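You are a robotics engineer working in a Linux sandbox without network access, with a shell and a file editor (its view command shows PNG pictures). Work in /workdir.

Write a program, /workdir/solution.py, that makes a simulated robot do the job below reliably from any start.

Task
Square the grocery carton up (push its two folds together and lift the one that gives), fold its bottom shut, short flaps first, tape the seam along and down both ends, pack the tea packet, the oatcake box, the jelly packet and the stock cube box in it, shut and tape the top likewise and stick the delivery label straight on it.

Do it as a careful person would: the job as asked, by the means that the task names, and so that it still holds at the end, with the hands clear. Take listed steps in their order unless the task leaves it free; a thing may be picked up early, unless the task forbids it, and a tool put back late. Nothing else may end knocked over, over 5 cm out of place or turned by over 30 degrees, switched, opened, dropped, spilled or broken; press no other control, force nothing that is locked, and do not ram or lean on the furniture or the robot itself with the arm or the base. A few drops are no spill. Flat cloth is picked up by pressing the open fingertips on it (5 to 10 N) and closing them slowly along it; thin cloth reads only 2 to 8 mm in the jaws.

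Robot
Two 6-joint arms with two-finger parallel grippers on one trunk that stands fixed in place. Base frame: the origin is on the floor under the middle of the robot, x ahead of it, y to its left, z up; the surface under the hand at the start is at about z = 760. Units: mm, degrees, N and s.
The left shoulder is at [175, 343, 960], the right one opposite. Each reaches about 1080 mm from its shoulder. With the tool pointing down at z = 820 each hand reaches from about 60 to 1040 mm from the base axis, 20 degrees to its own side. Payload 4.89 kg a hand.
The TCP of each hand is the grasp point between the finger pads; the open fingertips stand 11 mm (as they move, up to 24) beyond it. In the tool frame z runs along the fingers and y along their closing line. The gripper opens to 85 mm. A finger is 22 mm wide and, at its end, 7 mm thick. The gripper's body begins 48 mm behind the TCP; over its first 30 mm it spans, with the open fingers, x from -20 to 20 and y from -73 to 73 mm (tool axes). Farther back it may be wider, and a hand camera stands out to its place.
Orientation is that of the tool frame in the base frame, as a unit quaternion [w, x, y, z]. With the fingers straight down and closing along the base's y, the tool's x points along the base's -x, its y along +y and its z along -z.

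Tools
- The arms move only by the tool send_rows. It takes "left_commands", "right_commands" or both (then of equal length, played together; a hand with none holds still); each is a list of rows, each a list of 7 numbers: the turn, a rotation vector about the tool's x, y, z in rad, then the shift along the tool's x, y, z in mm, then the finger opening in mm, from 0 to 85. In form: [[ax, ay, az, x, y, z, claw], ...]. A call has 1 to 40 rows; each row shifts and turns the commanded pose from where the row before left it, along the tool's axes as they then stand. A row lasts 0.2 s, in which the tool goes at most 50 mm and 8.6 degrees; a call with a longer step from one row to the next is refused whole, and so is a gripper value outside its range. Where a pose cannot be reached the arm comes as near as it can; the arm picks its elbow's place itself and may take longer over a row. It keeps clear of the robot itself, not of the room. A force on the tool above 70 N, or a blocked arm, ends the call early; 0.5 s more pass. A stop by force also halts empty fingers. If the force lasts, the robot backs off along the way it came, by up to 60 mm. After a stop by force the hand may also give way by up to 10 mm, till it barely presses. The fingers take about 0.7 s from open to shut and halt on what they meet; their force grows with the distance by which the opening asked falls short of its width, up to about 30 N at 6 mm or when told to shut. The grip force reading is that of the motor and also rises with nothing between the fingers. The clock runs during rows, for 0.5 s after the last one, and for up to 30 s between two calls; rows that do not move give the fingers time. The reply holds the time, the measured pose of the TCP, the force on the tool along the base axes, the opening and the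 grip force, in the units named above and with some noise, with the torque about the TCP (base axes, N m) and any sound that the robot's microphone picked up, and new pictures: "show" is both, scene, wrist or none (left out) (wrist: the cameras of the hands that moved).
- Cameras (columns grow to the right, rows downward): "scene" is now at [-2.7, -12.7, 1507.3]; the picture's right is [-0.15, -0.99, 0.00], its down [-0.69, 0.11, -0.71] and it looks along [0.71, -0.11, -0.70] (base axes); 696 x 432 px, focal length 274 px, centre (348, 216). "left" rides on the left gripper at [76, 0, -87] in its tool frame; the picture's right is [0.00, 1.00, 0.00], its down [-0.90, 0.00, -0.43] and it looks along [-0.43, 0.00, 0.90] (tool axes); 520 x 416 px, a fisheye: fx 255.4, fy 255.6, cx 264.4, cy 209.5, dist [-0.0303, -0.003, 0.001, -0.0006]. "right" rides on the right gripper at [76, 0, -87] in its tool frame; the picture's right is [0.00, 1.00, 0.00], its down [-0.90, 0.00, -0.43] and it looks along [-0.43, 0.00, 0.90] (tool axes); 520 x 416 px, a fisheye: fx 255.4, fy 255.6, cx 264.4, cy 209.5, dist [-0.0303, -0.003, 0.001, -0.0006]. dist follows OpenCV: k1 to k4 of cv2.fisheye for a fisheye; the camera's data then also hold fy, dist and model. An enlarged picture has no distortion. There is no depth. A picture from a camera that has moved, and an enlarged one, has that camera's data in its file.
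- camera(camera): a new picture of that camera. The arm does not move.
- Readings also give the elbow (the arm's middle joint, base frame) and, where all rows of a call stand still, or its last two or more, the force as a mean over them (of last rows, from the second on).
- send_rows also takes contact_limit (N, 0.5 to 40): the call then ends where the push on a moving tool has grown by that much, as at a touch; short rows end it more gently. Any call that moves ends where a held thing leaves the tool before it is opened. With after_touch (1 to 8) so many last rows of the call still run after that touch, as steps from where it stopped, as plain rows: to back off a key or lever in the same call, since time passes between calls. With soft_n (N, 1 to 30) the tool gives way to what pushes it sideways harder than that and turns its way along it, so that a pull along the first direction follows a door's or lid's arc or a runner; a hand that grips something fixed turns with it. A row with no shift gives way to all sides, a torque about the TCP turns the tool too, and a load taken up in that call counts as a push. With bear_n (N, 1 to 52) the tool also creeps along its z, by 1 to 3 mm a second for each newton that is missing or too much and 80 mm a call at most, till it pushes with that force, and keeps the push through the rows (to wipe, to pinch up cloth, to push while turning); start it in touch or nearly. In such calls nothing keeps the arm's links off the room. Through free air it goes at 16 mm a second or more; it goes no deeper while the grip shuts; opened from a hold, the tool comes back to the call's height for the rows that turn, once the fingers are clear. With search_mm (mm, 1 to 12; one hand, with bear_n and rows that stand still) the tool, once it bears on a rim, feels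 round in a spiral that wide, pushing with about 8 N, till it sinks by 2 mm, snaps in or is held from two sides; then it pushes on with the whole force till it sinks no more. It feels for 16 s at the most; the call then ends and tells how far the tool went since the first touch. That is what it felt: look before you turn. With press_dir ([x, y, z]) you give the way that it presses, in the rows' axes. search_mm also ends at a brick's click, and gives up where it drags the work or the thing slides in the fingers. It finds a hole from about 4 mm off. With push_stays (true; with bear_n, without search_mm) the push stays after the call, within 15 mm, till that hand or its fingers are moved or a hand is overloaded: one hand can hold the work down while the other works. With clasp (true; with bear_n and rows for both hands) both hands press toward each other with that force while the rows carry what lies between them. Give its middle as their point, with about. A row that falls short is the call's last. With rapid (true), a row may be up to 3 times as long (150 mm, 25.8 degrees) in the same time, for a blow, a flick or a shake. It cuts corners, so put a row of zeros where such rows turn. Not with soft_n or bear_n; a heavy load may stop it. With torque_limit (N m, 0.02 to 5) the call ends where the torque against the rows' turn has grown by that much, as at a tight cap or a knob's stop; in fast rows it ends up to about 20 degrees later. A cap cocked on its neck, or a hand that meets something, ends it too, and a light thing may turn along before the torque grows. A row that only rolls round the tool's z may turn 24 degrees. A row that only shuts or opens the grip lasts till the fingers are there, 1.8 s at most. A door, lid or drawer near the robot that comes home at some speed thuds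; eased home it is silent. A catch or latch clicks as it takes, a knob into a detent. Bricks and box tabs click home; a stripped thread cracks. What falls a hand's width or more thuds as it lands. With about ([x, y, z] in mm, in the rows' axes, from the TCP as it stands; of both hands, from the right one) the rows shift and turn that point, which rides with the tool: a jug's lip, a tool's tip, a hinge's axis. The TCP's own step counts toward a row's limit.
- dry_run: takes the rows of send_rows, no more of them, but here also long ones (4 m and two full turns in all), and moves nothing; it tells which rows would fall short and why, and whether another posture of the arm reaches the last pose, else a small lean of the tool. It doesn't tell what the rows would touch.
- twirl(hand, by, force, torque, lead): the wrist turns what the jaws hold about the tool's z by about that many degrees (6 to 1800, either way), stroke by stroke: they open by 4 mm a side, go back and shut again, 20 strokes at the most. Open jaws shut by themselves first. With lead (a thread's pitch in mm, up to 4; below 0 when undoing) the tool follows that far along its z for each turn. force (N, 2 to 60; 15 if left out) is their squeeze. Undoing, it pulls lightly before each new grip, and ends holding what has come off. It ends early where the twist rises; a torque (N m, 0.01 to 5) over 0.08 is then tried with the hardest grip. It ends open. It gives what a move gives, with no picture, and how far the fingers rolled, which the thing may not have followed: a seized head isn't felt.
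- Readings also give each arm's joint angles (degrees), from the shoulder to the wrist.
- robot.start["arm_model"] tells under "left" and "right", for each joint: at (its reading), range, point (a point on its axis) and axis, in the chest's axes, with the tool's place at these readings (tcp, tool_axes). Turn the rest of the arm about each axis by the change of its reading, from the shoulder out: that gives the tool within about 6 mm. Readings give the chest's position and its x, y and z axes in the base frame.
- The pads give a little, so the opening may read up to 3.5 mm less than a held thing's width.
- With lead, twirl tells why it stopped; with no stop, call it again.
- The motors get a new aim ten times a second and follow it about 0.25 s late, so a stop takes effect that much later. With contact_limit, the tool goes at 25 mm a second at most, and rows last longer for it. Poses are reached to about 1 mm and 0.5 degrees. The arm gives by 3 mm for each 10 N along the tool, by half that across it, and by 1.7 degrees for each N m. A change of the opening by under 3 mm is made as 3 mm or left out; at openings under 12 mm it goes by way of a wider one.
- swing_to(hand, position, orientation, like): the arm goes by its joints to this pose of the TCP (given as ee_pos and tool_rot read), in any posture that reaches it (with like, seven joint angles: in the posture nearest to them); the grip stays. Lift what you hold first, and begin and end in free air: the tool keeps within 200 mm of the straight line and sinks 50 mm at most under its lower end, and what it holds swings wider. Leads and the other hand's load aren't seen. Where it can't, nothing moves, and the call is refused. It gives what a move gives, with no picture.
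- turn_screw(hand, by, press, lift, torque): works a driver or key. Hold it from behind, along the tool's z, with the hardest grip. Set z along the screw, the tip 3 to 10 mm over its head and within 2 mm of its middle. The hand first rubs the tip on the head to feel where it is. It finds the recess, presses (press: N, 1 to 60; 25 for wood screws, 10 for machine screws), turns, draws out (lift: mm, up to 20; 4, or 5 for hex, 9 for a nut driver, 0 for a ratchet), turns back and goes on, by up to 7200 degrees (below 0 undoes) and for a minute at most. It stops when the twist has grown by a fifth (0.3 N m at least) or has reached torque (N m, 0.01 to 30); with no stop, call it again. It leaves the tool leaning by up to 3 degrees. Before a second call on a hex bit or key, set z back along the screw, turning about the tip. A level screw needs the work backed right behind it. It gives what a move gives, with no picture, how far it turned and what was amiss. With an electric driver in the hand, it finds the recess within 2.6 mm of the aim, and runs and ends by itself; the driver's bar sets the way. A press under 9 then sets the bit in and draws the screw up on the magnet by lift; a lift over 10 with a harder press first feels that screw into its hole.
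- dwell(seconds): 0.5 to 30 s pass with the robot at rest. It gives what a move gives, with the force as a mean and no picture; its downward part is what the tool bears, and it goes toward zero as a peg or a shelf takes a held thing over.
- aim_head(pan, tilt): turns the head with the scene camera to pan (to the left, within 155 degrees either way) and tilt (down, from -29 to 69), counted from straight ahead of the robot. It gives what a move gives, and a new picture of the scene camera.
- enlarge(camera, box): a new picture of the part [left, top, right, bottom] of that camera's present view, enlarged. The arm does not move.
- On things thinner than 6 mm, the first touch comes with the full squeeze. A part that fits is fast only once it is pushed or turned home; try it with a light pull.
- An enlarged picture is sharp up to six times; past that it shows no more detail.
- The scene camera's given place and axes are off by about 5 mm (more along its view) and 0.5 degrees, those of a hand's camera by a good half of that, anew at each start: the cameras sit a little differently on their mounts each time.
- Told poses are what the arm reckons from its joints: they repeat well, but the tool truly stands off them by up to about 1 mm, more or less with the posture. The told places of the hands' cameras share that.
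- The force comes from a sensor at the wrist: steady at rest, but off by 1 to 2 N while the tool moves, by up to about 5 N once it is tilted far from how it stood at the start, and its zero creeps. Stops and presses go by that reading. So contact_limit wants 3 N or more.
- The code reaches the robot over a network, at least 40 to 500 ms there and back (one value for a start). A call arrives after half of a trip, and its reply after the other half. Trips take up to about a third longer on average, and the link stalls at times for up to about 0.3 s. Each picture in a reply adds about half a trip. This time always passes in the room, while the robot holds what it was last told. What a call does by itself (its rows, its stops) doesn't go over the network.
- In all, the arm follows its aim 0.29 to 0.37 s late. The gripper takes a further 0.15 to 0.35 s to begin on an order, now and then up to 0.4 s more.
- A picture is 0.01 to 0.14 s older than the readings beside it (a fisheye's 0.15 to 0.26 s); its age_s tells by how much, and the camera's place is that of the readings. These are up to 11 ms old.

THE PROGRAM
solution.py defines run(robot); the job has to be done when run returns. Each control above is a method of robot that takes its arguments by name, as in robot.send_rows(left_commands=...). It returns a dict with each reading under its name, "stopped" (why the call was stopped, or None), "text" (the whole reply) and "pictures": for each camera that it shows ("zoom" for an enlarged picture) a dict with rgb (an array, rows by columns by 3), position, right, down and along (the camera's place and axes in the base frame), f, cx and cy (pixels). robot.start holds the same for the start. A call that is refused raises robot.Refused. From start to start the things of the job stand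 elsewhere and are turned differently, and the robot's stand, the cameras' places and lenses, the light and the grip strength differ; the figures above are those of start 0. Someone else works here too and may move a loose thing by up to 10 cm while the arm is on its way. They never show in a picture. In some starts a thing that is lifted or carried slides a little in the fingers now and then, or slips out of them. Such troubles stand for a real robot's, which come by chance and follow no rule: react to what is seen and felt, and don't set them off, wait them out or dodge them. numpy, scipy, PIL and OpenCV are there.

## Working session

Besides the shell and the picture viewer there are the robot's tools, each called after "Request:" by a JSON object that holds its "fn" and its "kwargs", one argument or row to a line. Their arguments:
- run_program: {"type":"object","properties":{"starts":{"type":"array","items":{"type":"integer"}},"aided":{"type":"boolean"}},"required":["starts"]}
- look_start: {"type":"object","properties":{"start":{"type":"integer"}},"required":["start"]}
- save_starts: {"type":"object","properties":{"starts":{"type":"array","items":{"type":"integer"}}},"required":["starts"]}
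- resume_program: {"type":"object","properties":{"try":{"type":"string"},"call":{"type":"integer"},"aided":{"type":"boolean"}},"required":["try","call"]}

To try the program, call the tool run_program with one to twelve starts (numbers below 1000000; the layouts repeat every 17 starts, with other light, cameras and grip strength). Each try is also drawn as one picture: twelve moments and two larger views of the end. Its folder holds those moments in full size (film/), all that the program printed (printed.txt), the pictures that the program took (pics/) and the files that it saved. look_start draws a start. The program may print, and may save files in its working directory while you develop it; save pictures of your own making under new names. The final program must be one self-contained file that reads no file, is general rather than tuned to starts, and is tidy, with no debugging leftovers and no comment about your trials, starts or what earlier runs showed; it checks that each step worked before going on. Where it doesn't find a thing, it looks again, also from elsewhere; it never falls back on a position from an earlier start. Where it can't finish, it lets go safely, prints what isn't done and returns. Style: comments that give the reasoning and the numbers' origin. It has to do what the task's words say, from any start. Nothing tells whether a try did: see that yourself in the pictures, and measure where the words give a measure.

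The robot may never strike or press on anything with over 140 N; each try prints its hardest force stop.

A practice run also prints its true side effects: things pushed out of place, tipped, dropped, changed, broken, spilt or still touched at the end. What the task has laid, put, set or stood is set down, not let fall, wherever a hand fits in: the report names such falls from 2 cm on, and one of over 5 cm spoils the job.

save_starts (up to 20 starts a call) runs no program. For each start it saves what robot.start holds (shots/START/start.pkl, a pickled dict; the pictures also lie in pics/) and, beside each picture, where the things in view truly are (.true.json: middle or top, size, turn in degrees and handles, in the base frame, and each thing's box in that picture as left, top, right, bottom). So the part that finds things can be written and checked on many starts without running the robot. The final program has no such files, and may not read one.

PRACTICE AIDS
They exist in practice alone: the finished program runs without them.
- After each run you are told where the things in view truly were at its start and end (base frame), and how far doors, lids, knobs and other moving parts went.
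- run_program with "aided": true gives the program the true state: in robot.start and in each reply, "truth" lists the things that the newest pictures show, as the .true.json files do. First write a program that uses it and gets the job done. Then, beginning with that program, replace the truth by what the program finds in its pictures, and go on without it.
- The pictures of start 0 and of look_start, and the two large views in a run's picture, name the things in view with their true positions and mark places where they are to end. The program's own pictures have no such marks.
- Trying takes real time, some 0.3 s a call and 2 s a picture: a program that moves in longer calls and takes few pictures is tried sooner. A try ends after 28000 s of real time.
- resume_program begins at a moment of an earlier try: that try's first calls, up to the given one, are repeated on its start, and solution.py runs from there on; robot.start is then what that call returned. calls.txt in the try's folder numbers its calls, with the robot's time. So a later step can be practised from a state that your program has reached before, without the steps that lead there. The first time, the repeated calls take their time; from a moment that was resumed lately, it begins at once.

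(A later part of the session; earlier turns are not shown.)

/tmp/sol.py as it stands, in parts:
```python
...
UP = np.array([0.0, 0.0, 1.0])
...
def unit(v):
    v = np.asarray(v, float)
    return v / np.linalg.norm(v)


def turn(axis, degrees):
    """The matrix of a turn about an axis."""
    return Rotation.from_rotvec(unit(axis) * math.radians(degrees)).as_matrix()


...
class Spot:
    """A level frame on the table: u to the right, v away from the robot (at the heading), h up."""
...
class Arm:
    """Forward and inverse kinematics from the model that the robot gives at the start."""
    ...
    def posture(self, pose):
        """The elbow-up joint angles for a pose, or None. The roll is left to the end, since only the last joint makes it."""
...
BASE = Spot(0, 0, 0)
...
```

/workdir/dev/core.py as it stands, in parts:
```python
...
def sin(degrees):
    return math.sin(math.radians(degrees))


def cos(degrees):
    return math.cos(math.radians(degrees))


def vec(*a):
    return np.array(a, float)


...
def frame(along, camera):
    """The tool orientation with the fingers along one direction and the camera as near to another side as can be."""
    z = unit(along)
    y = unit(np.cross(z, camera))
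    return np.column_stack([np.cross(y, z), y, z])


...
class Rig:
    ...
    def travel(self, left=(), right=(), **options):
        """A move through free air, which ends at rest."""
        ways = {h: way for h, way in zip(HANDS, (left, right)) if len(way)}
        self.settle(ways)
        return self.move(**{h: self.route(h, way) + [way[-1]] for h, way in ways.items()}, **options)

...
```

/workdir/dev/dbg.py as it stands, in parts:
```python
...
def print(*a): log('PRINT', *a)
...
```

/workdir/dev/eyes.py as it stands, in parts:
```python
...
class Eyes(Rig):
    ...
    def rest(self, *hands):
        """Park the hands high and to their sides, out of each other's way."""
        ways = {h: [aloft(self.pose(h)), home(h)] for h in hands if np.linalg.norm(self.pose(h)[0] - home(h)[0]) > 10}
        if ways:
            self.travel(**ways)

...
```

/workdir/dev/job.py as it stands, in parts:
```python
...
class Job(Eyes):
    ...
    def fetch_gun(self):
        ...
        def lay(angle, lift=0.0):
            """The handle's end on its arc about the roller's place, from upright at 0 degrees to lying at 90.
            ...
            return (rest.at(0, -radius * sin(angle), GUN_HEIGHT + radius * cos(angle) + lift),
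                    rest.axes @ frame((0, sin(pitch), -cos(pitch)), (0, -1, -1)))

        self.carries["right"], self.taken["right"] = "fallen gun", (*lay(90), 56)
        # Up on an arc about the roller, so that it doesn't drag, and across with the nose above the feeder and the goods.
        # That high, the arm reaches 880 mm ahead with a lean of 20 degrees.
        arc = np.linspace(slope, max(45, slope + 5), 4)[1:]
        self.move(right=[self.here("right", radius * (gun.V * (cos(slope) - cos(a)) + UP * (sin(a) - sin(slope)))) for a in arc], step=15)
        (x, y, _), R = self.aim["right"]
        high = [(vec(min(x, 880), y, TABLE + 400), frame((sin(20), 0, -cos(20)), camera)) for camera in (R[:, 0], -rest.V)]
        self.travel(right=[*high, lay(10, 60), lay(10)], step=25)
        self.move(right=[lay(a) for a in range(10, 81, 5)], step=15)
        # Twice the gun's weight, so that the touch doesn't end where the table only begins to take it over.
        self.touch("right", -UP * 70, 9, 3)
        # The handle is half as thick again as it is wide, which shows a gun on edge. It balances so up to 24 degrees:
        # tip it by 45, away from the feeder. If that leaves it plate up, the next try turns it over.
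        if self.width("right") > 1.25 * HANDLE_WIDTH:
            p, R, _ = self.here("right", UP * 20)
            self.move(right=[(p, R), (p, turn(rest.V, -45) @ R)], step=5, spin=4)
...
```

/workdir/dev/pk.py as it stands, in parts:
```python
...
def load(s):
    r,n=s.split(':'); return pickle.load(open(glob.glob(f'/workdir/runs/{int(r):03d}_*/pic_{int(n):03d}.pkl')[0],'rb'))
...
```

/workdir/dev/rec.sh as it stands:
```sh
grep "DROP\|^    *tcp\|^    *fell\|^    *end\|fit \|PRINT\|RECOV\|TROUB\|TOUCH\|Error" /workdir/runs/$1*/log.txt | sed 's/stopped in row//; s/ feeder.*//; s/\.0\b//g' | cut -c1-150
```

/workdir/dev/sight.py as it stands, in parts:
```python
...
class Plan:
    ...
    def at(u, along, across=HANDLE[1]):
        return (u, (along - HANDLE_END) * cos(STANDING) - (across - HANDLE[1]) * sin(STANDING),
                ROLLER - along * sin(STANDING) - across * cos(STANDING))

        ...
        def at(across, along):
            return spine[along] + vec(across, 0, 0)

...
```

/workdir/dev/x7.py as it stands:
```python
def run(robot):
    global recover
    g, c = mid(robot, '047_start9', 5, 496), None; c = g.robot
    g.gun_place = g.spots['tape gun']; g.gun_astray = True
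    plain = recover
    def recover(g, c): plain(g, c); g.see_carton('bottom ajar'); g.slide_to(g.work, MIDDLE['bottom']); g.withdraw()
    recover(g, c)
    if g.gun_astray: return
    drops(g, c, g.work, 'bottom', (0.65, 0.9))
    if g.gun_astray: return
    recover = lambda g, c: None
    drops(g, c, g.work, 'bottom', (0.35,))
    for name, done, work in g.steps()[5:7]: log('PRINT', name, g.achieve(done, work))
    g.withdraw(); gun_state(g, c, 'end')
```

Request:
{"fn": "resume_program", "kwargs": {
  "try": "071_start9",
  "call": 496,
  "aided": true
}}

```text
start 9: the program crashed; ended at 1536 s after 60 calls; force stops 0; side effects: none; picture: runs/072_start9/film.png
truly, at the start (base frame, mm): tea packet middle [719.0, 246.0, 784.0], turned -91.0 degrees; grocery carton inside top [759.0, -14.0, 848.0], turned -97.0 degrees; oatcake box middle [798.0, 243.0, 784.0], turned -95.0 degrees; jelly packet middle [877.0, 239.0, 778.0], turned -92.0 degrees; stock cube box middle [956.0, 235.0, 777.0], turned -96.0 degrees; delivery label middle [811.0, -553.0, 835.0], turned -96.0 degrees; grocery carton back bottom flap middle [689.0, -176.0, 772.0], turned to 0.0 degrees (shut 90.0, open 0.0); grocery carton right bottom flap middle [689.0, -212.0, 765.0], turned to -0.0 degrees (shut 90.0, open 0.0); grocery carton back wall middle [782.0, -188.0, 772.0], turned to 178.0 degrees (shut 90.0, open 0.0); grocery carton back top flap middle [876.0, -200.0, 772.0], turned to 0.0 degrees (shut 90.0, open 0.0); grocery carton front bottom flap middle [711.0, -8.0, 762.0], turned to 0.0 degrees (shut 90.0, open 0.0); red tape gun middle [828.0, -397.0, 789.0], turned -1.0 degrees; grocery carton left bottom flap middle [719.0, 27.0, 769.0],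 turned to 0.0 degrees (shut 90.0, open 0.0); grocery carton left wall middle [808.0, 15.0, 769.0], turned to 2.0 degrees (shut 90.0, open 0.0); grocery carton front top flap middle [897.0, -31.0, 762.0], turned to 0.0 degrees (shut 90.0, open 0.0)
truly, at the end (base frame, mm): grocery carton middle [789.0, -55.0, 896.0], turned -29.0 degrees; tea packet middle [719.0, 246.0, 784.0], turned -91.0 degrees; grocery carton inside top [832.0, 21.0, 941.0], turned -29.0 degrees; oatcake box middle [798.0, 243.0, 784.0], turned -95.0 degrees; jelly packet middle [877.0, 239.0, 778.0], turned -92.0 degrees; stock cube box middle [956.0, 235.0, 777.0], turned -96.0 degrees; delivery label middle [811.0, -553.0, 835.0], turned -96.0 degrees; grocery carton left wall middle [726.0, 81.0, 896.0], turned to 89.6 degrees (shut 90.0, open 0.0); grocery carton left bottom flap middle [763.0, 59.0, 945.0], turned to 87.2 degrees (shut 90.0, open 0.0); red tape gun middle [829.0, -387.0, 789.0], turned -1.0 degrees; label feeder middle [837.0, -556.0, 797.0], turned -96.0 degrees
truly, parts that move: grocery carton back bottom flap turns from 90 (shut) to 0 (open) degrees: 0 at the start, 0 to 44.8 on the way, 37.6 at the end; grocery carton right bottom flap turns from 90 (shut) to 0 (open) degrees: -0 at the start, -0 to 87.9 on the way, 86.6 at the end; grocery carton back wall turns from 90 (shut) to 0 (open) degrees: 178 at the start, 90.3 to 178 on the way, 90.4 at the end; grocery carton back top flap turns from 90 (shut) to 0 (open) degrees: 0 at the start, 0 to 0.1 on the way, 0.1 at the end; grocery carton front bottom flap turns from 90 (shut) to 0 (open) degrees: 0 at the start, 0 to 52.2 on the way, 45 at the end; grocery carton left bottom flap turns from 90 (shut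) to 0 (open) degrees: 0 at the start, 0 to 88.2 on the way, 87.2 at the end; grocery carton left wall turns from 90 (shut) to 0 (open) degrees: 2 at the start, 2 to 89.7 on the way, 89.6 at the end; grocery carton front top flap turns from 90 (shut) to 0 (open) degrees: 0 at the start, 0 to 2 on the way, 0.6 at the end
Traceback (most recent call last):
  File "solution.py", line 1777, in run
    recover(g, c)
    ~~~~~~~^^^^^^
  File "solution.py", line 1776, in recover
    def recover(g, c): plain(g, c); g.see_carton('bottom ajar'); g.slide_to(g.work, MIDDLE['bottom']); g.withdraw()
                                                                 ~~~~~~~~~~^^^^^^^^^^^^^^^^^^^^^^^^^^
  File "solution.py", line 1173, in slide_to
    hold = self.clasp(height, 15)
  File "solution.py", line 1150, in clasp
    self.travel(**{h: [above, shifted(pose, SIDE[h] * c.U * 30 + UP * 70), pose]
    ~~~~~~~~~~~^^^^^^^^^^^^^^^^^^^^^^^^^^^^^^^^^^^^^^^^^^^^^^^^^^^^^^^^^^^^^^^^^
  File "solution.py", line 277, in travel
    return self.move(**{h: self.route(h, way) + [way[-1]] for h, way in ways.items()}, **options)
                           ~~~~~~~~~~^^^^^^^^
  File "solution.py", line 266, in route
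    q1 = self.joints(hand, goal)
  File "solution.py", line 258, in joints
    raise Trouble("a place is out of the %s arm's reach" % hand)
<run_path>.Trouble: a place is out of the right arm's reach
```

```bash
cd /workdir; grep -v "SEEN\|MOVED [jsot]" runs/072*/log.txt | sed 's/<recover:[0-9]*//; s/\.0\b//g' | cut -c1-135 | sed -n '9,40p'; grep "MOVED grocery carton\|RECOV" runs/072*/log.txt
```

```text
503 t1370 grip_fallen_gun:1332<fetch_gun:1366 |r 871,-188,1047 F0.5,-0.5,0.1 w85
504 t1371 grip_fallen_gun:1332<fetch_gun:1366 |r 871,-188,1048 F0.6,-0.5,-0.4 w85
505 t0 grip_fallen_gun:1332<fetch_gun:1366 camera bbf=44 bw=90 fbf=50 in [748, -37, 941] y-62 lbf=87 rbf=87 rtf=2 rw=90
    fit find (962.7, -257.1, 166.4 deg) [40, -27, 'on edge'] q 0.21 1.00 0.2s
    fit find (951.5, -246.1, 170 deg) [32, 0, 'standing'] q 0.81 1.00 0.2s
506 t1375 grip_fallen_gun:1332<fetch_gun:1366 |r 859,-210,1102 F0.9,0.1,-0.2 w85
507 t1376 grip_fallen_gun:1332<fetch_gun:1366 |r 859,-210,1101 F0.7,0.3,-0.4 w85
508 t0 grip_fallen_gun:1332<fetch_gun:1366 camera bbf=44 bw=90 fbf=50 in [748, -37, 941] y-62 lbf=87 rbf=87 rtf=2 rw=90
    fit find (950.1, -241.8, 170.9 deg) [40, -12, 'on edge'] q 0.57 1.00 0.1s
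    fit find (951.8, -244.1, 170.2 deg) [32, 0, 'standing'] q 0.85 1.00 0.1s
509 t1380 grip_fallen_gun:1350<fetch_gun:1366 |r 896,-241,1033 F0.1,0.1,0.1 w54
510 t1383 touch:295<grip_fallen_gun:1351 |r 922,-241,968 F0.1,0,0.3 w54
511 t1385 grip:290<grip_fallen_gun:1354 |r 922,-241,968 F-0.1,-1,-0.5 w35
512 t1386 fetch_gun:1383 |r 904,-237,982 F0.1,-0.4,-4.3 w34
513 t1395 fetch_gun:1386 |r 910,-404,1104 F-1.1,0.4,-4.7 w34
514 t1397 fetch_gun:1386 |r 910,-404,1044 F-1.8,0.2,-3.6 w34
515 t1404 fetch_gun:1387 |r 697,-401,835 e-2,0.5,1 F-0.3,0.2,2.2 w34
516 t1407 touch:295<fetch_gun:1389 |r 697,-400,802 e-2.5,1.1,37.8 F-0.9,-0.3,3.1 w34 stopped in row 14 (right hand): TOUCH
517 t1411 fetch_gun:1394 |r 698,-400,822 F-0.4,0,-1.4 w34
518 t1413 grip:290<fetch_gun:1396 |r 698,-400,822 F-1.2,0.9,1 w57
519 t1415 fetch_gun:1397 |r 643,-342,881 e2.9,-0.5,1.2 F-0.3,0.1,0.4 w56
520 t1422 gun_is_back:1321 |r 740,-478,995 F1.3,0.1,-0.4 w85
521 t1423 gun_is_back:1321 |r 740,-478,995 F1.1,0.1,-0.4 w85
522 t0 gun_is_back:1321 camera lbf=87 lw=90
    MOVED grocery carton 671,-78,896,-62,90 -> 789,-55,896,-29,90
    MOVED red tape gun 867,-232,847,170,90 -> 820,-370,787,29,176
    fit gun_is_back (735.7, -395.7, 5.1 deg) [0] q 0.14 0.43 0.0s
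523 t1432 scan:811<grip_fallen_gun:1329 |r 721,-272,1186 F1.2,0.4,0 w85
524 t1433 scan:811<grip_fallen_gun:1329 |r 721,-273,1186 F1,0.2,0.4 w85
525 t0 scan:811<grip_fallen_gun:1329 camera bbf=38 fbf=45 ftf=1 lbf=87 lw=90 rbf=87 rw=90
    fit fallen gun (682.5, -418.7, 27.9 deg) [22, 15, 'plate up'] q 0.60 0.93 1.7s
526 t1438 grip_fallen_gun:1332<fetch_gun:1366 |r 652,-359,1065 F1.7,0.4,0 w85
    MOVED grocery carton 671.0,-78.0,896.0,-62.0,90.0 -> 789.0,-55.0,896.0,-29.0,90.0
RECOVERED True
```

```bash
cd /workdir/dev; python3 - <<'E'
s=open('job.py').read()
old=s[s.index('        (x, y, _), R = self.aim["right"]'):s.index('        self.travel(right=[*high, lay(10, 60)')]
new='''        # Friction keeps the nose sticking out by some 200 mm, so the hand turns only once it is farther than that from the carton.
        (x, y, _), R = self.aim["right"]
        aside = rest.at(70, -150, 400)
        high = [(place, frame((sin(20), 0, -cos(20)), camera))
                for place, camera in ((vec(min(x, 880), y, aside[2]), R[:, 0]), (aside, R[:, 0]), (aside, -rest.V))]
'''
s=s.replace(old,new); open('job.py','w').write(s)
E
awk 'length>140' job.py; ./mk.sh core.py sizes.py sight.py eyes.py job.py dbg.py x5.py x7.py
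```

```text
(no output)
```

Request:
{"fn": "resume_program", "kwargs": {
  "try": "071_start9",
  "call": 496,
  "aided": true
}}

```text
start 9: the program crashed; ended at 1591 s after 76 calls; force stops 0; side effects: none; picture: runs/073_start9/film.png
truly, at the start (base frame, mm): tea packet middle [719.0, 246.0, 784.0], turned -91.0 degrees; grocery carton inside top [759.0, -14.0, 848.0], turned -97.0 degrees; oatcake box middle [798.0, 243.0, 784.0], turned -95.0 degrees; jelly packet middle [877.0, 239.0, 778.0], turned -92.0 degrees; stock cube box middle [956.0, 235.0, 777.0], turned -96.0 degrees; delivery label middle [811.0, -553.0, 835.0], turned -96.0 degrees; grocery carton back bottom flap middle [689.0, -176.0, 772.0], turned to 0.0 degrees (shut 90.0, open 0.0); grocery carton right bottom flap middle [689.0, -212.0, 765.0], turned to -0.0 degrees (shut 90.0, open 0.0); grocery carton back wall middle [782.0, -188.0, 772.0], turned to 178.0 degrees (shut 90.0, open 0.0); grocery carton back top flap middle [876.0, -200.0, 772.0], turned to 0.0 degrees (shut 90.0, open 0.0); grocery carton front bottom flap middle [711.0, -8.0, 762.0], turned to 0.0 degrees (shut 90.0, open 0.0); red tape gun middle [828.0, -397.0, 789.0], turned -1.0 degrees; grocery carton left bottom flap middle [719.0, 27.0, 769.0], turned to 0.0 degrees (shut 90.0, open 0.0); grocery carton left wall middle [808.0, 15.0, 769.0], turned to 2.0 degrees (shut 90.0, open 0.0); grocery carton front top flap middle [897.0, -31.0, 762.0], turned to 0.0 degrees (shut 90.0, open 0.0)
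truly, at the end (base frame, mm): grocery carton middle [752.0, -67.0, 896.0], turned -40.0 degrees; tea packet middle [719.0, 246.0, 784.0], turned -91.0 degrees; grocery carton inside top [808.0, -1.0, 941.0], turned -40.0 degrees; oatcake box middle [798.0, 243.0, 784.0], turned -95.0 degrees; jelly packet middle [877.0, 239.0, 778.0], turned -92.0 degrees; stock cube box middle [956.0, 235.0, 777.0], turned -96.0 degrees; delivery label middle [811.0, -553.0, 835.0], turned -96.0 degrees; grocery carton left wall middle [716.0, 77.0, 896.0], turned to 89.6 degrees (shut 90.0, open 0.0); grocery carton left bottom flap middle [749.0, 49.0, 945.0], turned to 87.2 degrees (shut 90.0, open 0.0); red tape gun middle [829.0, -388.0, 789.0], turned -1.0 degrees; grocery carton front bottom flap middle [772.0, -44.0, 977.0], turned to 45.5 degrees (shut 90.0, open 0.0); label feeder middle [837.0, -556.0, 797.0], turned -96.0 degrees
truly, parts that move: grocery carton back bottom flap turns from 90 (shut) to 0 (open) degrees: 0 at the start, 0 to 44.4 on the way, 38.9 at the end; grocery carton right bottom flap turns from 90 (shut) to 0 (open) degrees: -0 at the start, -0 to 87.1 on the way, 86.6 at the end; grocery carton back wall turns from 90 (shut) to 0 (open) degrees: 178 at the start, 90.3 to 178 on the way, 90.4 at the end; grocery carton back top flap turns from 90 (shut) to 0 (open) degrees: 0 at the start, 0 to 0.1 on the way, 0.1 at the end; grocery carton front bottom flap turns from 90 (shut) to 0 (open) degrees: 0 at the start, 0 to 49.6 on the way, 45.5 at the end; grocery carton left bottom flap turns from 90 (shut) to 0 (open) degrees: 0 at the start, 0 to 87.4 on the way, 87.2 at the end; grocery carton left wall turns from 90 (shut) to 0 (open) degrees: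 2 at the start, 2 to 89.7 on the way, 89.6 at the end; grocery carton front top flap turns from 90 (shut) to 0 (open) degrees: 0 at the start, 0 to 0.6 on the way, 0.6 at the end
Traceback (most recent call last):
  File "solution.py", line 1780, in run
    recover(g, c)
    ~~~~~~~^^^^^^
  File "solution.py", line 1779, in recover
    def recover(g, c): plain(g, c); g.see_carton('bottom ajar'); g.slide_to(g.work, MIDDLE['bottom']); g.withdraw()
                                                                 ~~~~~~~~~~^^^^^^^^^^^^^^^^^^^^^^^^^^
  File "solution.py", line 1173, in slide_to
    hold = self.clasp(height, 15)
  File "solution.py", line 1150, in clasp
    self.travel(**{h: [above, shifted(pose, SIDE[h] * c.U * 30 + UP * 70), pose]
    ~~~~~~~~~~~^^^^^^^^^^^^^^^^^^^^^^^^^^^^^^^^^^^^^^^^^^^^^^^^^^^^^^^^^^^^^^^^^
  File "solution.py", line 277, in travel
    return self.move(**{h: self.route(h, way) + [way[-1]] for h, way in ways.items()}, **options)
                           ~~~~~~~~~~^^^^^^^^
  File "solution.py", line 266, in route
    q1 = self.joints(hand, goal)
  File "solution.py", line 258, in joints
    raise Trouble("a place is out of the %s arm's reach" % hand)
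<run_path>.Trouble: a place is out of the right arm's reach
```

```bash
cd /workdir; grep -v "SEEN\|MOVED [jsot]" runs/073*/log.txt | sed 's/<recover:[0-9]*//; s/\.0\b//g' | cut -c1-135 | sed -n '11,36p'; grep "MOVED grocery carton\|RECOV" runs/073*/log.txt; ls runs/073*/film
```

```text
505 t0 grip_fallen_gun:1332<fetch_gun:1366 camera bbf=44 bw=90 fbf=50 in [748, -37, 941] y-62 lbf=87 rbf=87 rtf=2 rw=90
    fit find (964.8, -296.9, -205.2 deg) [28, -3, 'on edge'] q 0.21 1.00 0.1s
    fit find (952.1, -246, -190 deg) [32, 0, 'standing'] q 0.79 1.00 0.2s
506 t1374 grip_fallen_gun:1332<fetch_gun:1366 |r 860,-211,1102 F1.5,0.2,0.4 w85
507 t1375 grip_fallen_gun:1332<fetch_gun:1366 |r 860,-211,1102 F1.3,0.3,0.3 w85
508 t0 grip_fallen_gun:1332<fetch_gun:1366 camera bbf=44 bw=90 fbf=50 in [748, -37, 941] y-62 lbf=87 rbf=87 rtf=2 rw=90
    fit find (949.7, -242.6, -189.6 deg) [40, -12, 'on edge'] q 0.54 1.00 0.1s
    fit find (951.5, -244.2, -189.9 deg) [32, 0, 'standing'] q 0.85 1.00 0.1s
509 t1379 grip_fallen_gun:1350<fetch_gun:1366 |r 895,-240,1033 F0.4,-0.2,0.1 w54
510 t1382 touch:295<grip_fallen_gun:1351 |r 921,-240,968 F0.5,-0.5,0.2 w54
511 t1384 grip:290<grip_fallen_gun:1354 |r 920,-239,968 F0.4,-0.6,-0.3 w34
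512 t1386 fetch_gun:1383 |r 904,-237,982 F0.2,0.1,-4.4 w34
513 t1394 fetch_gun:1389 |r 831,-394,1159 F0.3,0.3,-4.5 w34
514 t1403 fetch_gun:1389 |r 805,-473,1158 e0.2,-0.8,-2.1 F0.2,-0.4,-4.1 w34
515 t1406 fetch_gun:1389 |r 911,-404,1043 e0.6,-0.7,-2.4 F-1,0.5,-3.7 w34
516 t1413 fetch_gun:1390 |r 698,-402,834 e-1.7,-0.2,0.4 F-2.1,-0.4,2.2 w34
517 t1416 touch:295<fetch_gun:1392 |r 698,-401,804 e-1.4,0.3,39.7 F0.7,-0.2,-0.7 w34 stopped in row 13 (right hand): TOUCH
518 t1420 fetch_gun:1397 |r 699,-401,823 F0.3,0.8,-2.2 w34
519 t1422 grip:290<fetch_gun:1399 |r 699,-401,823 F0,0.2,0.4 w56
520 t1424 fetch_gun:1400 |r 644,-342,883 e1.8,0.4,0.4 F0.3,-0.5,1.1 w57
521 t1431 gun_is_back:1321 |r 740,-478,996 F1.8,0.5,-0.3 w85
522 t1432 gun_is_back:1321 |r 740,-478,996 F1.8,0.5,-0.1 w85
523 t0 gun_is_back:1321 camera fbf=46 in [808, -1, 941] y-40 lbf=87 lw=90 rbf=87
    MOVED grocery carton 671,-78,896,-62,90 -> 752,-67,896,-40,90
    MOVED red tape gun 867,-232,847,170,90 -> 826,-352,787,57,176
    fit gun_is_back (764.1, -413.4, 32.3 deg) [0] q 0.15 0.45 0.0s
    MOVED grocery carton 671.0,-78.0,896.0,-62.0,90.0 -> 752.0,-67.0,896.0,-40.0,90.0
RECOVERED True
00_1342s.png
01_1342s.png
02_1413s.png
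03_1413s.png
04_1413s.png
05_1488s.png
06_1488s.png
07_1566s.png
08_1566s.png
09_1566s.png
10_1591s.png
11_1591s.png
```

```bash
cd /workdir; grep -B1 "MOVED grocery carton" runs/071*/log.txt | cut -c1-110; python3 -c "
from PIL import Image
import glob
fs=['runs/073_start9/film/'+f for f in ('01_1342s.png','02_1413s.png','05_1488s.png')]
ims=[Image.open(f).convert('RGB') for f in fs]; print(ims[0].size)
w,h=ims[0].size; k=560/w
m=Image.new('RGB',(560*3,int(h*k)))
for i,im in enumerate(ims): m.paste(im.resize((560,int(h*k))),(560*i,0))
m.save('/tmp/m.png')"
```

```text
350 t0 gun_state:1710<drops:1743 enlarge bbf=44 fbf=52 in [727.0, -6.0, 941.0] y-64.0 lbf=88 ltf=0 lw=90 rbf=8
    MOVED grocery carton 671.0,-81.0,896.0,-61.0,90.0 -> 649.0,-44.0,896.0,-64.0,90.0
--
494 t0 see_carton:780<slide_to:1156 camera bbf=44 bw=90 fbf=50 ftf=1 in [748.0, -37.0, 941.0] y-62.0 lbf=87 lt
    MOVED grocery carton 649.0,-44.0,896.0,-64.0,90.0 -> 671.0,-78.0,896.0,-62.0,90.0
(640, 400)
```

View /tmp/m.png

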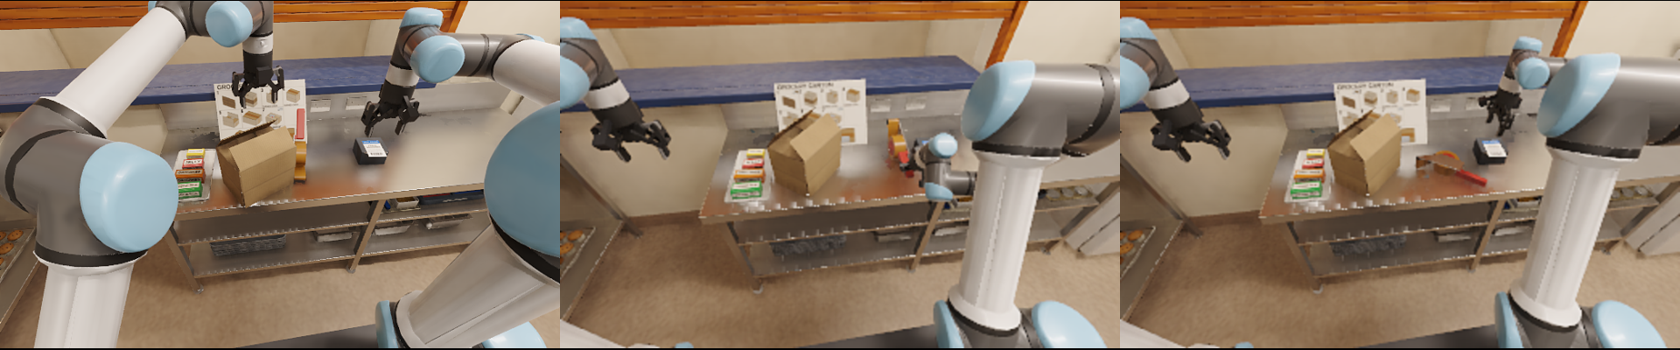

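```bash
cd /workdir/dev; cat > t21.py <<'E'
import sys; sys.path.insert(0,'/workdir/dev')
from t4 import *
s=pickle.load(open('/workdir/shots/9/start.pkl','rb')); A=Arm(s,'right'); print(A.range[-1])
gun=Spot(930,-240,170); R=frame(unit(BASE.V*0.4-UP),-gun.V); place=vec(895,-240,1033); roll=A.posture((place,R))[5]; R=turn(UP,roll-np.clip(roll,-171,171))@R
print('approach',roll,A.posture((place,R))[5]); now=A.posture((vec(904,-237,982),R))[5]; print('gripped',now)
for p,k in ((vec(880,-237,1160),160),(vec(806,-473,1160),135)):
    print([round(A.posture((p,frame((sin(20),0,-cos(20)),c)))[5]) for c in (R[:,0],turn(UP,now-np.clip(now,-k,k))@R[:,0])])
E
python3 t21.py
```

```text
[-175.  175.]
approach -165.98453002883195 -165.98453002883195
gripped -165.81446251692623
[-166, -160]
[176, -156]
```

```bash
cd /workdir/dev; python3 - <<'E'
s=open('job.py').read()
old=s[s.index('        # Friction keeps the nose sticking out by some 200 mm'):s.index('        self.travel(right=[*high, lay(10, 60)')]
new='''        # Friction keeps the nose sticking out by some 200 mm, so the hand turns round only that far from the carton. Before
        # that, it just keeps the last joint off its end: the swing of the arm takes up to 35 degrees of it.
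        ((x, y, _), R), roll = self.aim["right"], self.now["right_joint angles"][-1]
        aside = rest.at(70, -150, 400)
        cameras = [turn(UP, roll - np.clip(roll, -most, most)) @ R[:, 0] for most in (160, 135)] + [-rest.V]
        high = [(place, frame((sin(20), 0, -cos(20)), camera))
                for place, camera in zip((vec(min(x, 880), y, aside[2]), aside, aside), cameras)]
'''
s=s.replace(old,new); open('job.py','w').write(s)
E
awk 'length>140' job.py; ./mk.sh core.py sizes.py sight.py eyes.py job.py dbg.py x5.py x7.py
```

```text
(no output)
```

Request:
{"fn": "resume_program", "kwargs": {
  "try": "071_start9",
  "call": 496,
  "aided": true
}}

```text
start 9: the program ran to its end; ended at 2620 s after 438 calls; force stops 0; side effects: none; picture: runs/074_start9/film.png
truly, at the start (base frame, mm): tea packet middle [719.0, 246.0, 784.0], turned -91.0 degrees; grocery carton inside top [759.0, -14.0, 848.0], turned -97.0 degrees; oatcake box middle [798.0, 243.0, 784.0], turned -95.0 degrees; jelly packet middle [877.0, 239.0, 778.0], turned -92.0 degrees; stock cube box middle [956.0, 235.0, 777.0], turned -96.0 degrees; delivery label middle [811.0, -553.0, 835.0], turned -96.0 degrees; grocery carton back bottom flap middle [689.0, -176.0, 772.0], turned to 0.0 degrees (shut 90.0, open 0.0); grocery carton right bottom flap middle [689.0, -212.0, 765.0], turned to -0.0 degrees (shut 90.0, open 0.0); grocery carton back wall middle [782.0, -188.0, 772.0], turned to 178.0 degrees (shut 90.0, open 0.0); grocery carton back top flap middle [876.0, -200.0, 772.0], turned to 0.0 degrees (shut 90.0, open 0.0); grocery carton front bottom flap middle [711.0, -8.0, 762.0], turned to 0.0 degrees (shut 90.0, open 0.0); red tape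 gun middle [828.0, -397.0, 789.0], turned -1.0 degrees; grocery carton left bottom flap middle [719.0, 27.0, 769.0], turned to 0.0 degrees (shut 90.0, open 0.0); grocery carton left wall middle [808.0, 15.0, 769.0], turned to 2.0 degrees (shut 90.0, open 0.0); grocery carton front top flap middle [897.0, -31.0, 762.0], turned to 0.0 degrees (shut 90.0, open 0.0)
truly, at the end (base frame, mm): grocery carton middle [671.0, -78.0, 896.0], turned -62.0 degrees; tea packet middle [719.0, 246.0, 784.0], turned -91.0 degrees; grocery carton inside top [748.0, -37.0, 941.0], turned -62.0 degrees; oatcake box middle [798.0, 243.0, 784.0], turned -95.0 degrees; jelly packet middle [877.0, 239.0, 778.0], turned -92.0 degrees; stock cube box middle [956.0, 235.0, 777.0], turned -96.0 degrees; delivery label middle [811.0, -554.0, 835.0], turned -96.0 degrees; grocery carton right bottom flap middle [785.0, -107.0, 943.0], turned to 90.0 degrees (shut 90.0, open 0.0); grocery carton front bottom flap middle [709.0, -58.0, 947.0], turned to 90.2 degrees (shut 90.0, open 0.0); grocery carton right wall middle [805.0, -145.0, 896.0], turned to 89.9 degrees (shut 90.0, open 0.0); grocery carton left wall middle [690.0, 70.0, 896.0], turned to 89.9 degrees (shut 90.0, open 0.0); grocery carton left bottom flap middle [711.0, 32.0, 943.0], turned to 90.0 degrees (shut 90.0, open 0.0); red tape gun middle [834.0, -389.0, 789.0], turned -1.0 degrees; label feeder middle [837.0, -556.0, 797.0], turned -96.0 degrees
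truly, parts that move: grocery carton back bottom flap turns from 90 (shut) to 0 (open) degrees: 0 at the start, 0 to 90.3 on the way, 90.3 at the end; grocery carton right bottom flap turns from 90 (shut) to 0 (open) degrees: -0 at the start, -0 to 90 on the way, 90 at the end; grocery carton back wall turns from 90 (shut) to 0 (open) degrees: 178 at the start, 90.1 to 178 on the way, 90.1 at the end; grocery carton back top flap turns from 90 (shut) to 0 (open) degrees: 0 at the start, 0 to 0.9 on the way, 0.9 at the end; grocery carton front bottom flap turns from 90 (shut) to 0 (open) degrees: 0 at the start, 0 to 90.3 on the way, 90.2 at the end; grocery carton left bottom flap turns from 90 (shut) to 0 (open) degrees: 0 at the start, 0 to 90 on the way, 90 at the end; grocery carton left wall turns from 90 (shut) to 0 (open) degrees: 2 at the start, 2 to 89.9 on the way, 89.9 at the end; grocery carton front top flap turns from 90 (shut) to 0 (open) degrees: 0 at the start, 0 to 0.6 on the way, 0.1 at the end
```

```bash
cd /workdir; bash dev/rec.sh 074 | grep "DROP\|fell\|end gun\|PRINT\|RECOV\|TROUB\|Error" | cut -c1-110; grep "MOVED grocery carton\|bare" runs/074*/log.txt | cut -c1-100
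```

```text
RECOVERED True
    end gun [828, -388, 789] yaw -1 tilt 0 handle [[734, -404, 789]]
==== DROP 0,65
    fell gun [939, -328, 809] yaw 145 tilt 90 handle [[1015, -382, 792]]
RECOVERED True
    end gun [830, -388, 789] yaw -1 tilt 0 handle [[736, -404, 789]]
==== DROP 0,9
    fell gun [804, -366, 787] yaw 136 tilt 176 handle [[858, -444, 781]]
PRINT Trouble: the fallen gun slipped out of the fingers
PRINT Trouble: the tape gun's handle is not between the fingers
PRINT Trouble: the tape gun's handle is not between the fingers
RECOVERED True
    end gun [831, -387, 789] yaw -1 tilt 0 handle [[737, -403, 789]]
==== DROP 0,35
    fell gun [711, -422, 789] yaw 3 tilt 0 handle [[619, -444, 789]]
PRINT tape the bottom True
PRINT put the tape gun back True
    end gun [834, -389, 789] yaw -1 tilt 0 handle [[740, -405, 789]]
    MOVED grocery carton 671.0,-78.0,896.0,-62.0,90.0 -> 650.0,-41.0,896.0,-70.0,90.0
    MOVED grocery carton 650.0,-41.0,896.0,-70.0,90.0 -> 672.0,-78.0,896.0,-62.0,90.0
    MOVED grocery carton 672.0,-78.0,896.0,-62.0,90.0 -> 654.0,-47.0,896.0,-66.0,90.0
    MOVED grocery carton 654.0,-47.0,896.0,-66.0,90.0 -> 670.0,-79.0,896.0,-62.0,90.0
    MOVED grocery carton 670.0,-79.0,896.0,-62.0,90.0 -> 639.0,-21.0,896.0,-66.0,90.0
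    MOVED grocery carton 639.0,-21.0,896.0,-66.0,90.0 -> 670.0,-79.0,896.0,-62.0,90.0
    bare 0 [86. 88. 89. 89.]
    bare 0 [84. 85. 86. 86.]
    bare 0 [87. 89. 90. 90.]
```

```bash
cd /workdir/dev; mkdir -p old/v8; cp core.py sizes.py sight.py eyes.py job.py main.py old/v8/; ./mk.sh core.py sizes.py sight.py eyes.py job.py main.py; timeout 500 python3 fake.py 0 7 14 2>&1 | tail -8 | cut -c1-200; cd ..; wc -l solution.py; awk 'length>140' solution.py; grep -n -i "trial\|start [0-9]\|run [0-9]\|debug\|truth\|pickle\|open(" solution.py; python3 -m pyflakes solution.py 2>&1 | head; sed -n 1,30p solution.py; sed -n '/def fetch_gun/,/self.take_gun()/p' solution.py
```

```text
grip:290<pack:1520                         left elbow             28  [7]
pack:1524<pack:123                         left elbow             27  [7]
open_tube:995<<module>:132                 right gun               5 knuckle [14]
open_tube:995<<module>:132                 right gun2              8 knuckle [14]
touch:295<open_tube:997                    right gun               1 knuckle [14]
touch:295<open_tube:1001                   right gun               1 knuckle [14]
take_gun:1301<tape:1416                    right feeder            8 knuckle [14]
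grip:290<put_back:951                      right feeder            6 knuckle [14]
1613 solution.py
python3.13: No module named pyflakes
"""Make up a flat grocery carton, pack it, tape it and label it.

The carton is opened and squared where it lies, then turned over by three quarter turns: bottom up, on its side,
upright. Things are found with the hands' cameras, by fitting their edges and colours; what a picture can't tell to
a millimetre is felt. Each step is checked by a look, and tried again from that look if it didn't work.
Units are mm, degrees and N.
"""
import math
import re
from collections import namedtuple
from contextlib import suppress

import cv2
import numpy as np
from scipy.optimize import least_squares
from scipy.spatial.transform import Rotation

HANDS = ("left", "right")
SIDE = {"left": -1.0, "right": 1.0}
UP = np.array([0.0, 0.0, 1.0])
TABLE = 760.0  # the height of the work surface, as the task gives it
FINGER = 11.0  # half the width of a finger


class Trouble(Exception):
    """A step did not go as it should."""


# ---------------------------------------------------------------- geometry

    def fetch_gun(self):
        """Bring a gun that has slipped out of the fingers back to its place, hub up.

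        Lifted by the end of its handle it swings down between the fingers, and can then be laid down on either side.
        """
        (gun, slope), radius = self.grip_fallen_gun(), -HANDLE_END - GUN_STUB
        # The roller's place: 10 mm farther from the feeder, and less the 15 mm by which the fingertips are ahead of the TCP.
        rest = self.gun_place.moved(-10, -HANDLE[0] - 15)

        def lay(angle, lift=0.0):
            """The handle's end on its arc about the roller's place, from upright at 0 degrees to lying at 90.

            The fingers point nearly level at first, which swings the nose over to the side away from the camera.
            """
            pitch = np.interp(angle, [45, 90], [80, 20])
            return (rest.at(0, -radius * sin(angle), GUN_HEIGHT + radius * cos(angle) + lift),
                    rest.axes @ frame((0, sin(pitch), -cos(pitch)), (0, -1, -1)))

        self.carries["right"], self.taken["right"] = "fallen gun", (*lay(90), 56)
        # Up on an arc about the roller, so that it doesn't drag, and across with the nose above the feeder and the goods.
        # That high, the arm reaches 880 mm ahead with a lean of 20 degrees.
        arc = np.linspace(slope, max(45, slope + 5), 4)[1:]
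        self.move(right=[self.here("right", radius * (gun.V * (cos(slope) - cos(a)) + UP * (sin(a) - sin(slope)))) for a in arc], step=15)
        # Friction keeps the nose sticking out by some 200 mm, so the hand turns round only that far from the carton. Before
        # that, it just keeps the last joint off its end: the swing of the arm takes up to 35 degrees of it.
        ((x, y, _), R), roll = self.aim["right"], self.now["right_joint angles"][-1]
        aside = rest.at(70, -150, 400)
        cameras = [turn(UP, roll - np.clip(roll, -most, most)) @ R[:, 0] for most in (160, 135)] + [-rest.V]
        high = [(place, frame((sin(20), 0, -cos(20)), camera))
                for place, camera in zip((vec(min(x, 880), y, aside[2]), aside, aside), cameras)]
        self.travel(right=[*high, lay(10, 60), lay(10)], step=25)
        self.move(right=[lay(a) for a in range(10, 81, 5)], step=15)
        # Twice the gun's weight, so that the touch doesn't end where the table only begins to take it over.
        self.touch("right", -UP * 70, 9, 3)
        # The handle is half as thick again as it is wide, which shows a gun on edge. It balances so up to 24 degrees:
        # tip it by 45, away from the feeder. If that leaves it plate up, the next try turns it over.
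        if self.width("right") > 1.25 * HANDLE_WIDTH:
            p, R, _ = self.here("right", UP * 20)
            self.move(right=[(p, R), (p, turn(rest.V, -45) @ R)], step=5, spin=4)
        del self.carries["right"]
        self.grip(right=56)
        self.move(right=[self.here("right", -self.aim["right"][1][:, 2] * 100)], step=15)

    def tape(self, end):
        """One strip: up the right end wall, along the seam and down the left wall, while the left hand holds the carton.

        Tape sticks from about 4 N on the roller. On a wall, 7 N is as much as the grip bears at the gun's lever.
        """
        if self.gun_astray:
            if not self.achieve(self.gun_is_back, self.fetch_gun):
                raise Trouble("the fallen tape gun could not be picked up")
            # Fetching a gun that lay against the carton may have moved that.
            self.see_carton(self.state)
        self.slide_to(self.work, MIDDLE[end])
        c, top = self.carton, RIM[end] + BOARD / 2
        self.take_gun()
```

```bash
cd /workdir; tail -12 solution.py
```

```text
        self.bear("left", -UP, 8, 22)
        self.stroke("left", -c.U * (half - 29), -UP, 8, 32)
        self.together([[self.here(h, UP * 25) for h in HANDS]], step=8)


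def run(robot):
    job = Job(robot)
    steps = job.steps()
    while steps and job.achieve(*steps[0][1:]):
        steps.pop(0)
    job.withdraw()
    print("Not done: " + ", ".join(step[0] for step in steps) if steps else "The carton is packed, taped and labelled.")
```

Request:
{"fn": "run_program", "kwargs": {
  "starts": [68000,68004,68005,68011,68015,255007,255009,255014,425002,425016,765008,765013]
}}

```text
start 68000: the program ran to its end; ended at 1135 s after 416 calls; force stops 0; side effects: none; picture: runs/075_start68000/film.png
truly, at the start (base frame, mm): grocery carton middle [750.0, 15.0, 762.0], turned -96.0 degrees; tea packet middle [640.0, 247.0, 784.0], turned -88.0 degrees; grocery carton inside top [706.0, 19.0, 848.0], turned -96.0 degrees; oatcake box middle [719.0, 247.0, 784.0], turned -92.0 degrees; jelly packet middle [798.0, 246.0, 778.0], turned -89.0 degrees; stock cube box middle [877.0, 245.0, 777.0], turned -93.0 degrees; delivery label middle [674.0, -557.0, 835.0], turned -94.0 degrees; grocery tray middle [758.0, 246.0, 766.0], turned -90.0 degrees; grocery carton left bottom flap middle [664.0, 59.0, 769.0], turned to 0.0 degrees (shut 90.0, open 0.0); grocery carton front bottom flap middle [657.0, 24.0, 762.0], turned to 0.0 degrees (shut 90.0, open 0.0); grocery carton left wall middle [754.0, 50.0, 769.0], turned to 2.0 degrees (shut 90.0, open 0.0); grocery carton back bottom flap middle [640.0, -145.0, 772.0], turned to 0.0 degrees (shut 90.0, open 0.0); grocery carton back wall middle [734.0, -154.0, 772.0], turned to 178.0 degrees (shut 90.0, open 0.0); grocery carton left top flap middle [843.0, 41.0, 769.0], turned to 0.0 degrees (shut 90.0, open 0.0); grocery carton front top flap middle [844.0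, 6.0, 762.0], turned to 0.0 degrees (shut 90.0, open 0.0)
truly, at the end (base frame, mm): grocery carton middle [751.0, -246.0, 812.0], turned -92.0 degrees; tea packet middle [668.0, -195.0, 787.0], turned 89.0 degrees; grocery carton inside top [665.0, -244.0, 768.0], turned -92.0 degrees; oatcake box middle [667.0, -196.0, 827.0], turned 88.0 degrees; jelly packet middle [665.0, -307.0, 781.0], turned -92.0 degrees; stock cube box middle [882.0, 242.0, 777.0], turned -94.0 degrees; delivery label middle [674.0, -557.0, 835.0], turned -94.0 degrees; grocery carton right top flap middle [661.0, -368.0, 902.0], turned to -0.0 degrees (shut 90.0, open 0.0); grocery carton back top flap middle [578.0, -245.0, 906.0], turned to 1.0 degrees (shut 90.0, open 0.0); grocery carton right wall middle [661.0, -368.0, 812.0], turned to 88.5 degrees (shut 90.0, open 0.0); grocery carton front top flap middle [751.0, -246.0, 906.0], turned to 0.2 degrees (shut 90.0, open 0.0); grocery carton back wall middle [578.0, -245.0, 812.0], turned to 91.5 degrees (shut 90.0, open 0.0); grocery carton left top flap middle [668.0, -127.0, 902.0], turned to 3.6 degrees (shut 90.0, open 0.0); grocery carton right bottom flap middle [661.0, -325.0, 765.0], turned to 89.8 degrees (shut 90.0, open 0.0); label feeder middle [700.0, -559.0, 797.0], turned -94.0 degrees; grocery carton back bottom flap middle [621.0, -247.0, 762.0], turned to 90.1 degrees (shut 90.0, open 0.0)
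truly, parts that move: grocery carton left bottom flap turns from 90 (shut) to 0 (open) degrees: 0 at the start, -0.4 to 96.5 on the way, 89.8 at the end; grocery carton front bottom flap turns from 90 (shut) to 0 (open) degrees: 0 at the start, 0 to 90.3 on the way, 90.1 at the end; grocery carton left wall turns from 90 (shut) to 0 (open) degrees: 2 at the start, 2 to 135 on the way, 88.5 at the end; grocery carton back bottom flap turns from 90 (shut) to 0 (open) degrees: 0 at the start, -0.4 to 90.3 on the way, 90.1 at the end; grocery carton back wall turns from 90 (shut) to 0 (open) degrees: 178 at the start, 45 to 178 on the way, 91.5 at the end; grocery carton left top flap turns from 90 (shut) to 0 (open) degrees: 0 at the start, 0 to 10.9 on the way, 3.6 at the end; grocery carton front top flap turns from 90 (shut) to 0 (open) degrees: 0 at the start, -0.3 to 0.8 on the way, 0.2 at the end; grocery carton back top flap turns from 90 (shut) to 0 (open) degrees: 0 at the start, 0 to 1.3 on the way, 1 at the end
Trouble: the stock cube box did not go down into the carton
Trouble: a place is out of the left arm's reach
Trouble: a place is out of the left arm's reach
Trouble: a place is out of the left arm's reach
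Not done: pack the stock cube box, fold the top flaps, tape the top, stick the label on, put the tape gun back

start 68004: the program ran to its end; ended at 1601 s after 546 calls; force stops 0; side effects: none; picture: runs/075_start68004/film.png
truly, at the start (base frame, mm): tea packet middle [648.0, 244.0, 784.0], turned -89.0 degrees; grocery carton inside top [704.0, -6.0, 848.0], turned -93.0 degrees; oatcake box middle [727.0, 242.0, 784.0], turned -93.0 degrees; jelly packet middle [806.0, 241.0, 778.0], turned -90.0 degrees; stock cube box middle [885.0, 239.0, 777.0], turned -94.0 degrees; delivery label middle [712.0, -591.0, 835.0], turned -92.0 degrees; grocery carton back bottom flap middle [647.0, -174.0, 772.0], turned to 0.0 degrees (shut 90.0, open 0.0); grocery carton back wall middle [741.0, -178.0, 772.0], turned to 178.0 degrees (shut 90.0, open 0.0); grocery carton front bottom flap middle [655.0, -4.0, 762.0], turned to 0.0 degrees (shut 90.0, open 0.0); grocery carton left bottom flap middle [661.0, 31.0, 769.0], turned to 0.0 degrees (shut 90.0, open 0.0); grocery carton back top flap middle [834.0, -183.0, 772.0], turned to 0.0 degrees (shut 90.0, open 0.0); grocery carton left wall middle [751.0, 26.0, 769.0], turned to 2.0 degrees (shut 90.0, open 0.0); grocery tray middle [766.0, 242.0, 766.0], turned -91.0 degrees; grocery carton front top flap middle [843.0, -13.0, 762.0], turned to 0.0 degrees (shut 90.0, open 0.0); red tape gun middle [766.0, -443.0, 789.0], turned -7.0 degrees; grocery carton left top flap middle [840.0, 22.0, 769.0], turned to 0.0 degrees (shut 90.0, open 0.0)
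truly, at the end (base frame, mm): grocery carton middle [785.0, 1.0, 812.0], turned -61.0 degrees; delivery label middle [669.0, -63.0, 865.0], turned 31.0 degrees; red tape gun middle [768.0, -442.0, 789.0], turned -7.0 degrees; label feeder middle [738.0, -592.0, 797.0], turned -92.0 degrees; grocery carton right top flap middle [747.0, -112.0, 859.0], turned to 89.9 degrees (shut 90.0, open 0.0); grocery tray middle [766.0, 242.0, 766.0], turned -91.0 degrees; grocery carton back top flap middle [672.0, -65.0, 863.0], turned to 90.1 degrees (shut 90.0, open 0.0); grocery carton back wall middle [634.0, -86.0, 812.0], turned to 91.2 degrees (shut 90.0, open 0.0); grocery carton right wall middle [768.0, -149.0, 812.0], turned to 88.8 degrees (shut 90.0, open 0.0)
truly, parts that move: grocery carton back bottom flap turns from 90 (shut) to 0 (open) degrees: 0 at the start, -0.3 to 90.3 on the way, 90 at the end; grocery carton back wall turns from 90 (shut) to 0 (open) degrees: 178 at the start, 45 to 178 on the way, 91.2 at the end; grocery carton front bottom flap turns from 90 (shut) to 0 (open) degrees: 0 at the start, 0 to 90.3 on the way, 90 at the end; grocery carton left bottom flap turns from 90 (shut) to 0 (open) degrees: 0 at the start, 0 to 95.6 on the way, 89.7 at the end; grocery carton back top flap turns from 90 (shut) to 0 (open) degrees: 0 at the start, 0 to 90.3 on the way, 90.1 at the end; grocery carton left wall turns from 90 (shut) to 0 (open) degrees: 2 at the start, 2 to 135 on the way, 88.8 at the end; grocery carton front top flap turns from 90 (shut) to 0 (open) degrees: 0 at the start, 0 to 90.3 on the way, 90.2 at the end; grocery carton left top flap turns from 90 (shut) to 0 (open) degrees: 0 at the start, 0 to 96.1 on the way, 89.9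 at the end
Trouble: the stock cube box slipped out of the fingers
The carton is packed, taped and labelled.

start 68005: the program ran to its end; ended at 1531 s after 541 calls; force stops 0; side effects: none; picture: runs/075_start68005/film.png
truly, at the start (base frame, mm): tea packet middle [647.0, 324.0, 784.0], turned -92.0 degrees; grocery carton inside top [699.0, 82.0, 848.0], turned -95.0 degrees; oatcake box middle [726.0, 319.0, 784.0], turned -96.0 degrees; jelly packet middle [805.0, 314.0, 778.0], turned -93.0 degrees; stock cube box middle [884.0, 308.0, 777.0], turned -97.0 degrees; delivery label middle [796.0, -506.0, 835.0], turned -96.0 degrees; grocery carton back bottom flap middle [636.0, -83.0, 772.0], turned to 0.0 degrees (shut 90.0, open 0.0); grocery carton back wall middle [730.0, -91.0, 772.0], turned to 178.0 degrees (shut 90.0, open 0.0); grocery carton front bottom flap middle [650.0, 86.0, 762.0], turned to 0.0 degrees (shut 90.0, open 0.0); red tape gun middle [758.0, -327.0, 789.0], turned -1.0 degrees; grocery tray middle [766.0, 316.0, 766.0], turned -94.0 degrees; grocery carton back top flap middle [824.0, -98.0, 772.0], turned to 0.0 degrees (shut 90.0, open 0.0); grocery carton left bottom flap middle [657.0, 121.0, 769.0], turned to 0.0 degrees (shut 90.0, open 0.0)
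truly, at the end (base frame, mm): grocery carton middle [781.0, 1.0, 812.0], turned -61.0 degrees; delivery label middle [666.0, -66.0, 865.0], turned 31.0 degrees; red tape gun middle [759.0, -327.0, 789.0], turned 4.0 degrees; grocery tray middle [766.0, 316.0, 766.0], turned -94.0 degrees; label feeder middle [822.0, -508.0, 797.0], turned -96.0 degrees; grocery carton right top flap middle [743.0, -112.0, 859.0], turned to 89.9 degrees (shut 90.0, open 0.0); grocery carton back top flap middle [669.0, -65.0, 863.0], turned to 90.1 degrees (shut 90.0, open 0.0); grocery carton back wall middle [631.0, -86.0, 812.0], turned to 91.4 degrees (shut 90.0, open 0.0); grocery carton right wall middle [765.0, -149.0, 812.0], turned to 88.6 degrees (shut 90.0, open 0.0)
truly, parts that move: grocery carton back bottom flap turns from 90 (shut) to 0 (open) degrees: 0 at the start, -0.3 to 90.3 on the way, 90 at the end; grocery carton back wall turns from 90 (shut) to 0 (open) degrees: 178 at the start, 45 to 178 on the way, 91.4 at the end; grocery carton front bottom flap turns from 90 (shut) to 0 (open) degrees: 0 at the start, 0 to 90.3 on the way, 90 at the end; grocery carton back top flap turns from 90 (shut) to 0 (open) degrees: 0 at the start, 0 to 90.3 on the way, 90.1 at the end; grocery carton left bottom flap turns from 90 (shut) to 0 (open) degrees: 0 at the start, 0 to 96.4 on the way, 89.7 at the end; grocery carton left wall turns from 90 (shut) to 0 (open) degrees: 2 at the start, 2 to 135 on the way, 88.6 at the end; grocery carton left top flap turns from 90 (shut) to 0 (open) degrees: 0 at the start, 0 to 96.4 on the way, 89.9 at the end; grocery carton front top flap turns from 90 (shut) to 0 (open) degrees: 0 at the start, -0.5 to 90.3 on the way, 90.2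 at the end
The carton is packed, taped and labelled.

start 68011: the program ran to its end; ended at 1475 s after 521 calls; force stops 0; side effects: none; picture: runs/075_start68011/film.png
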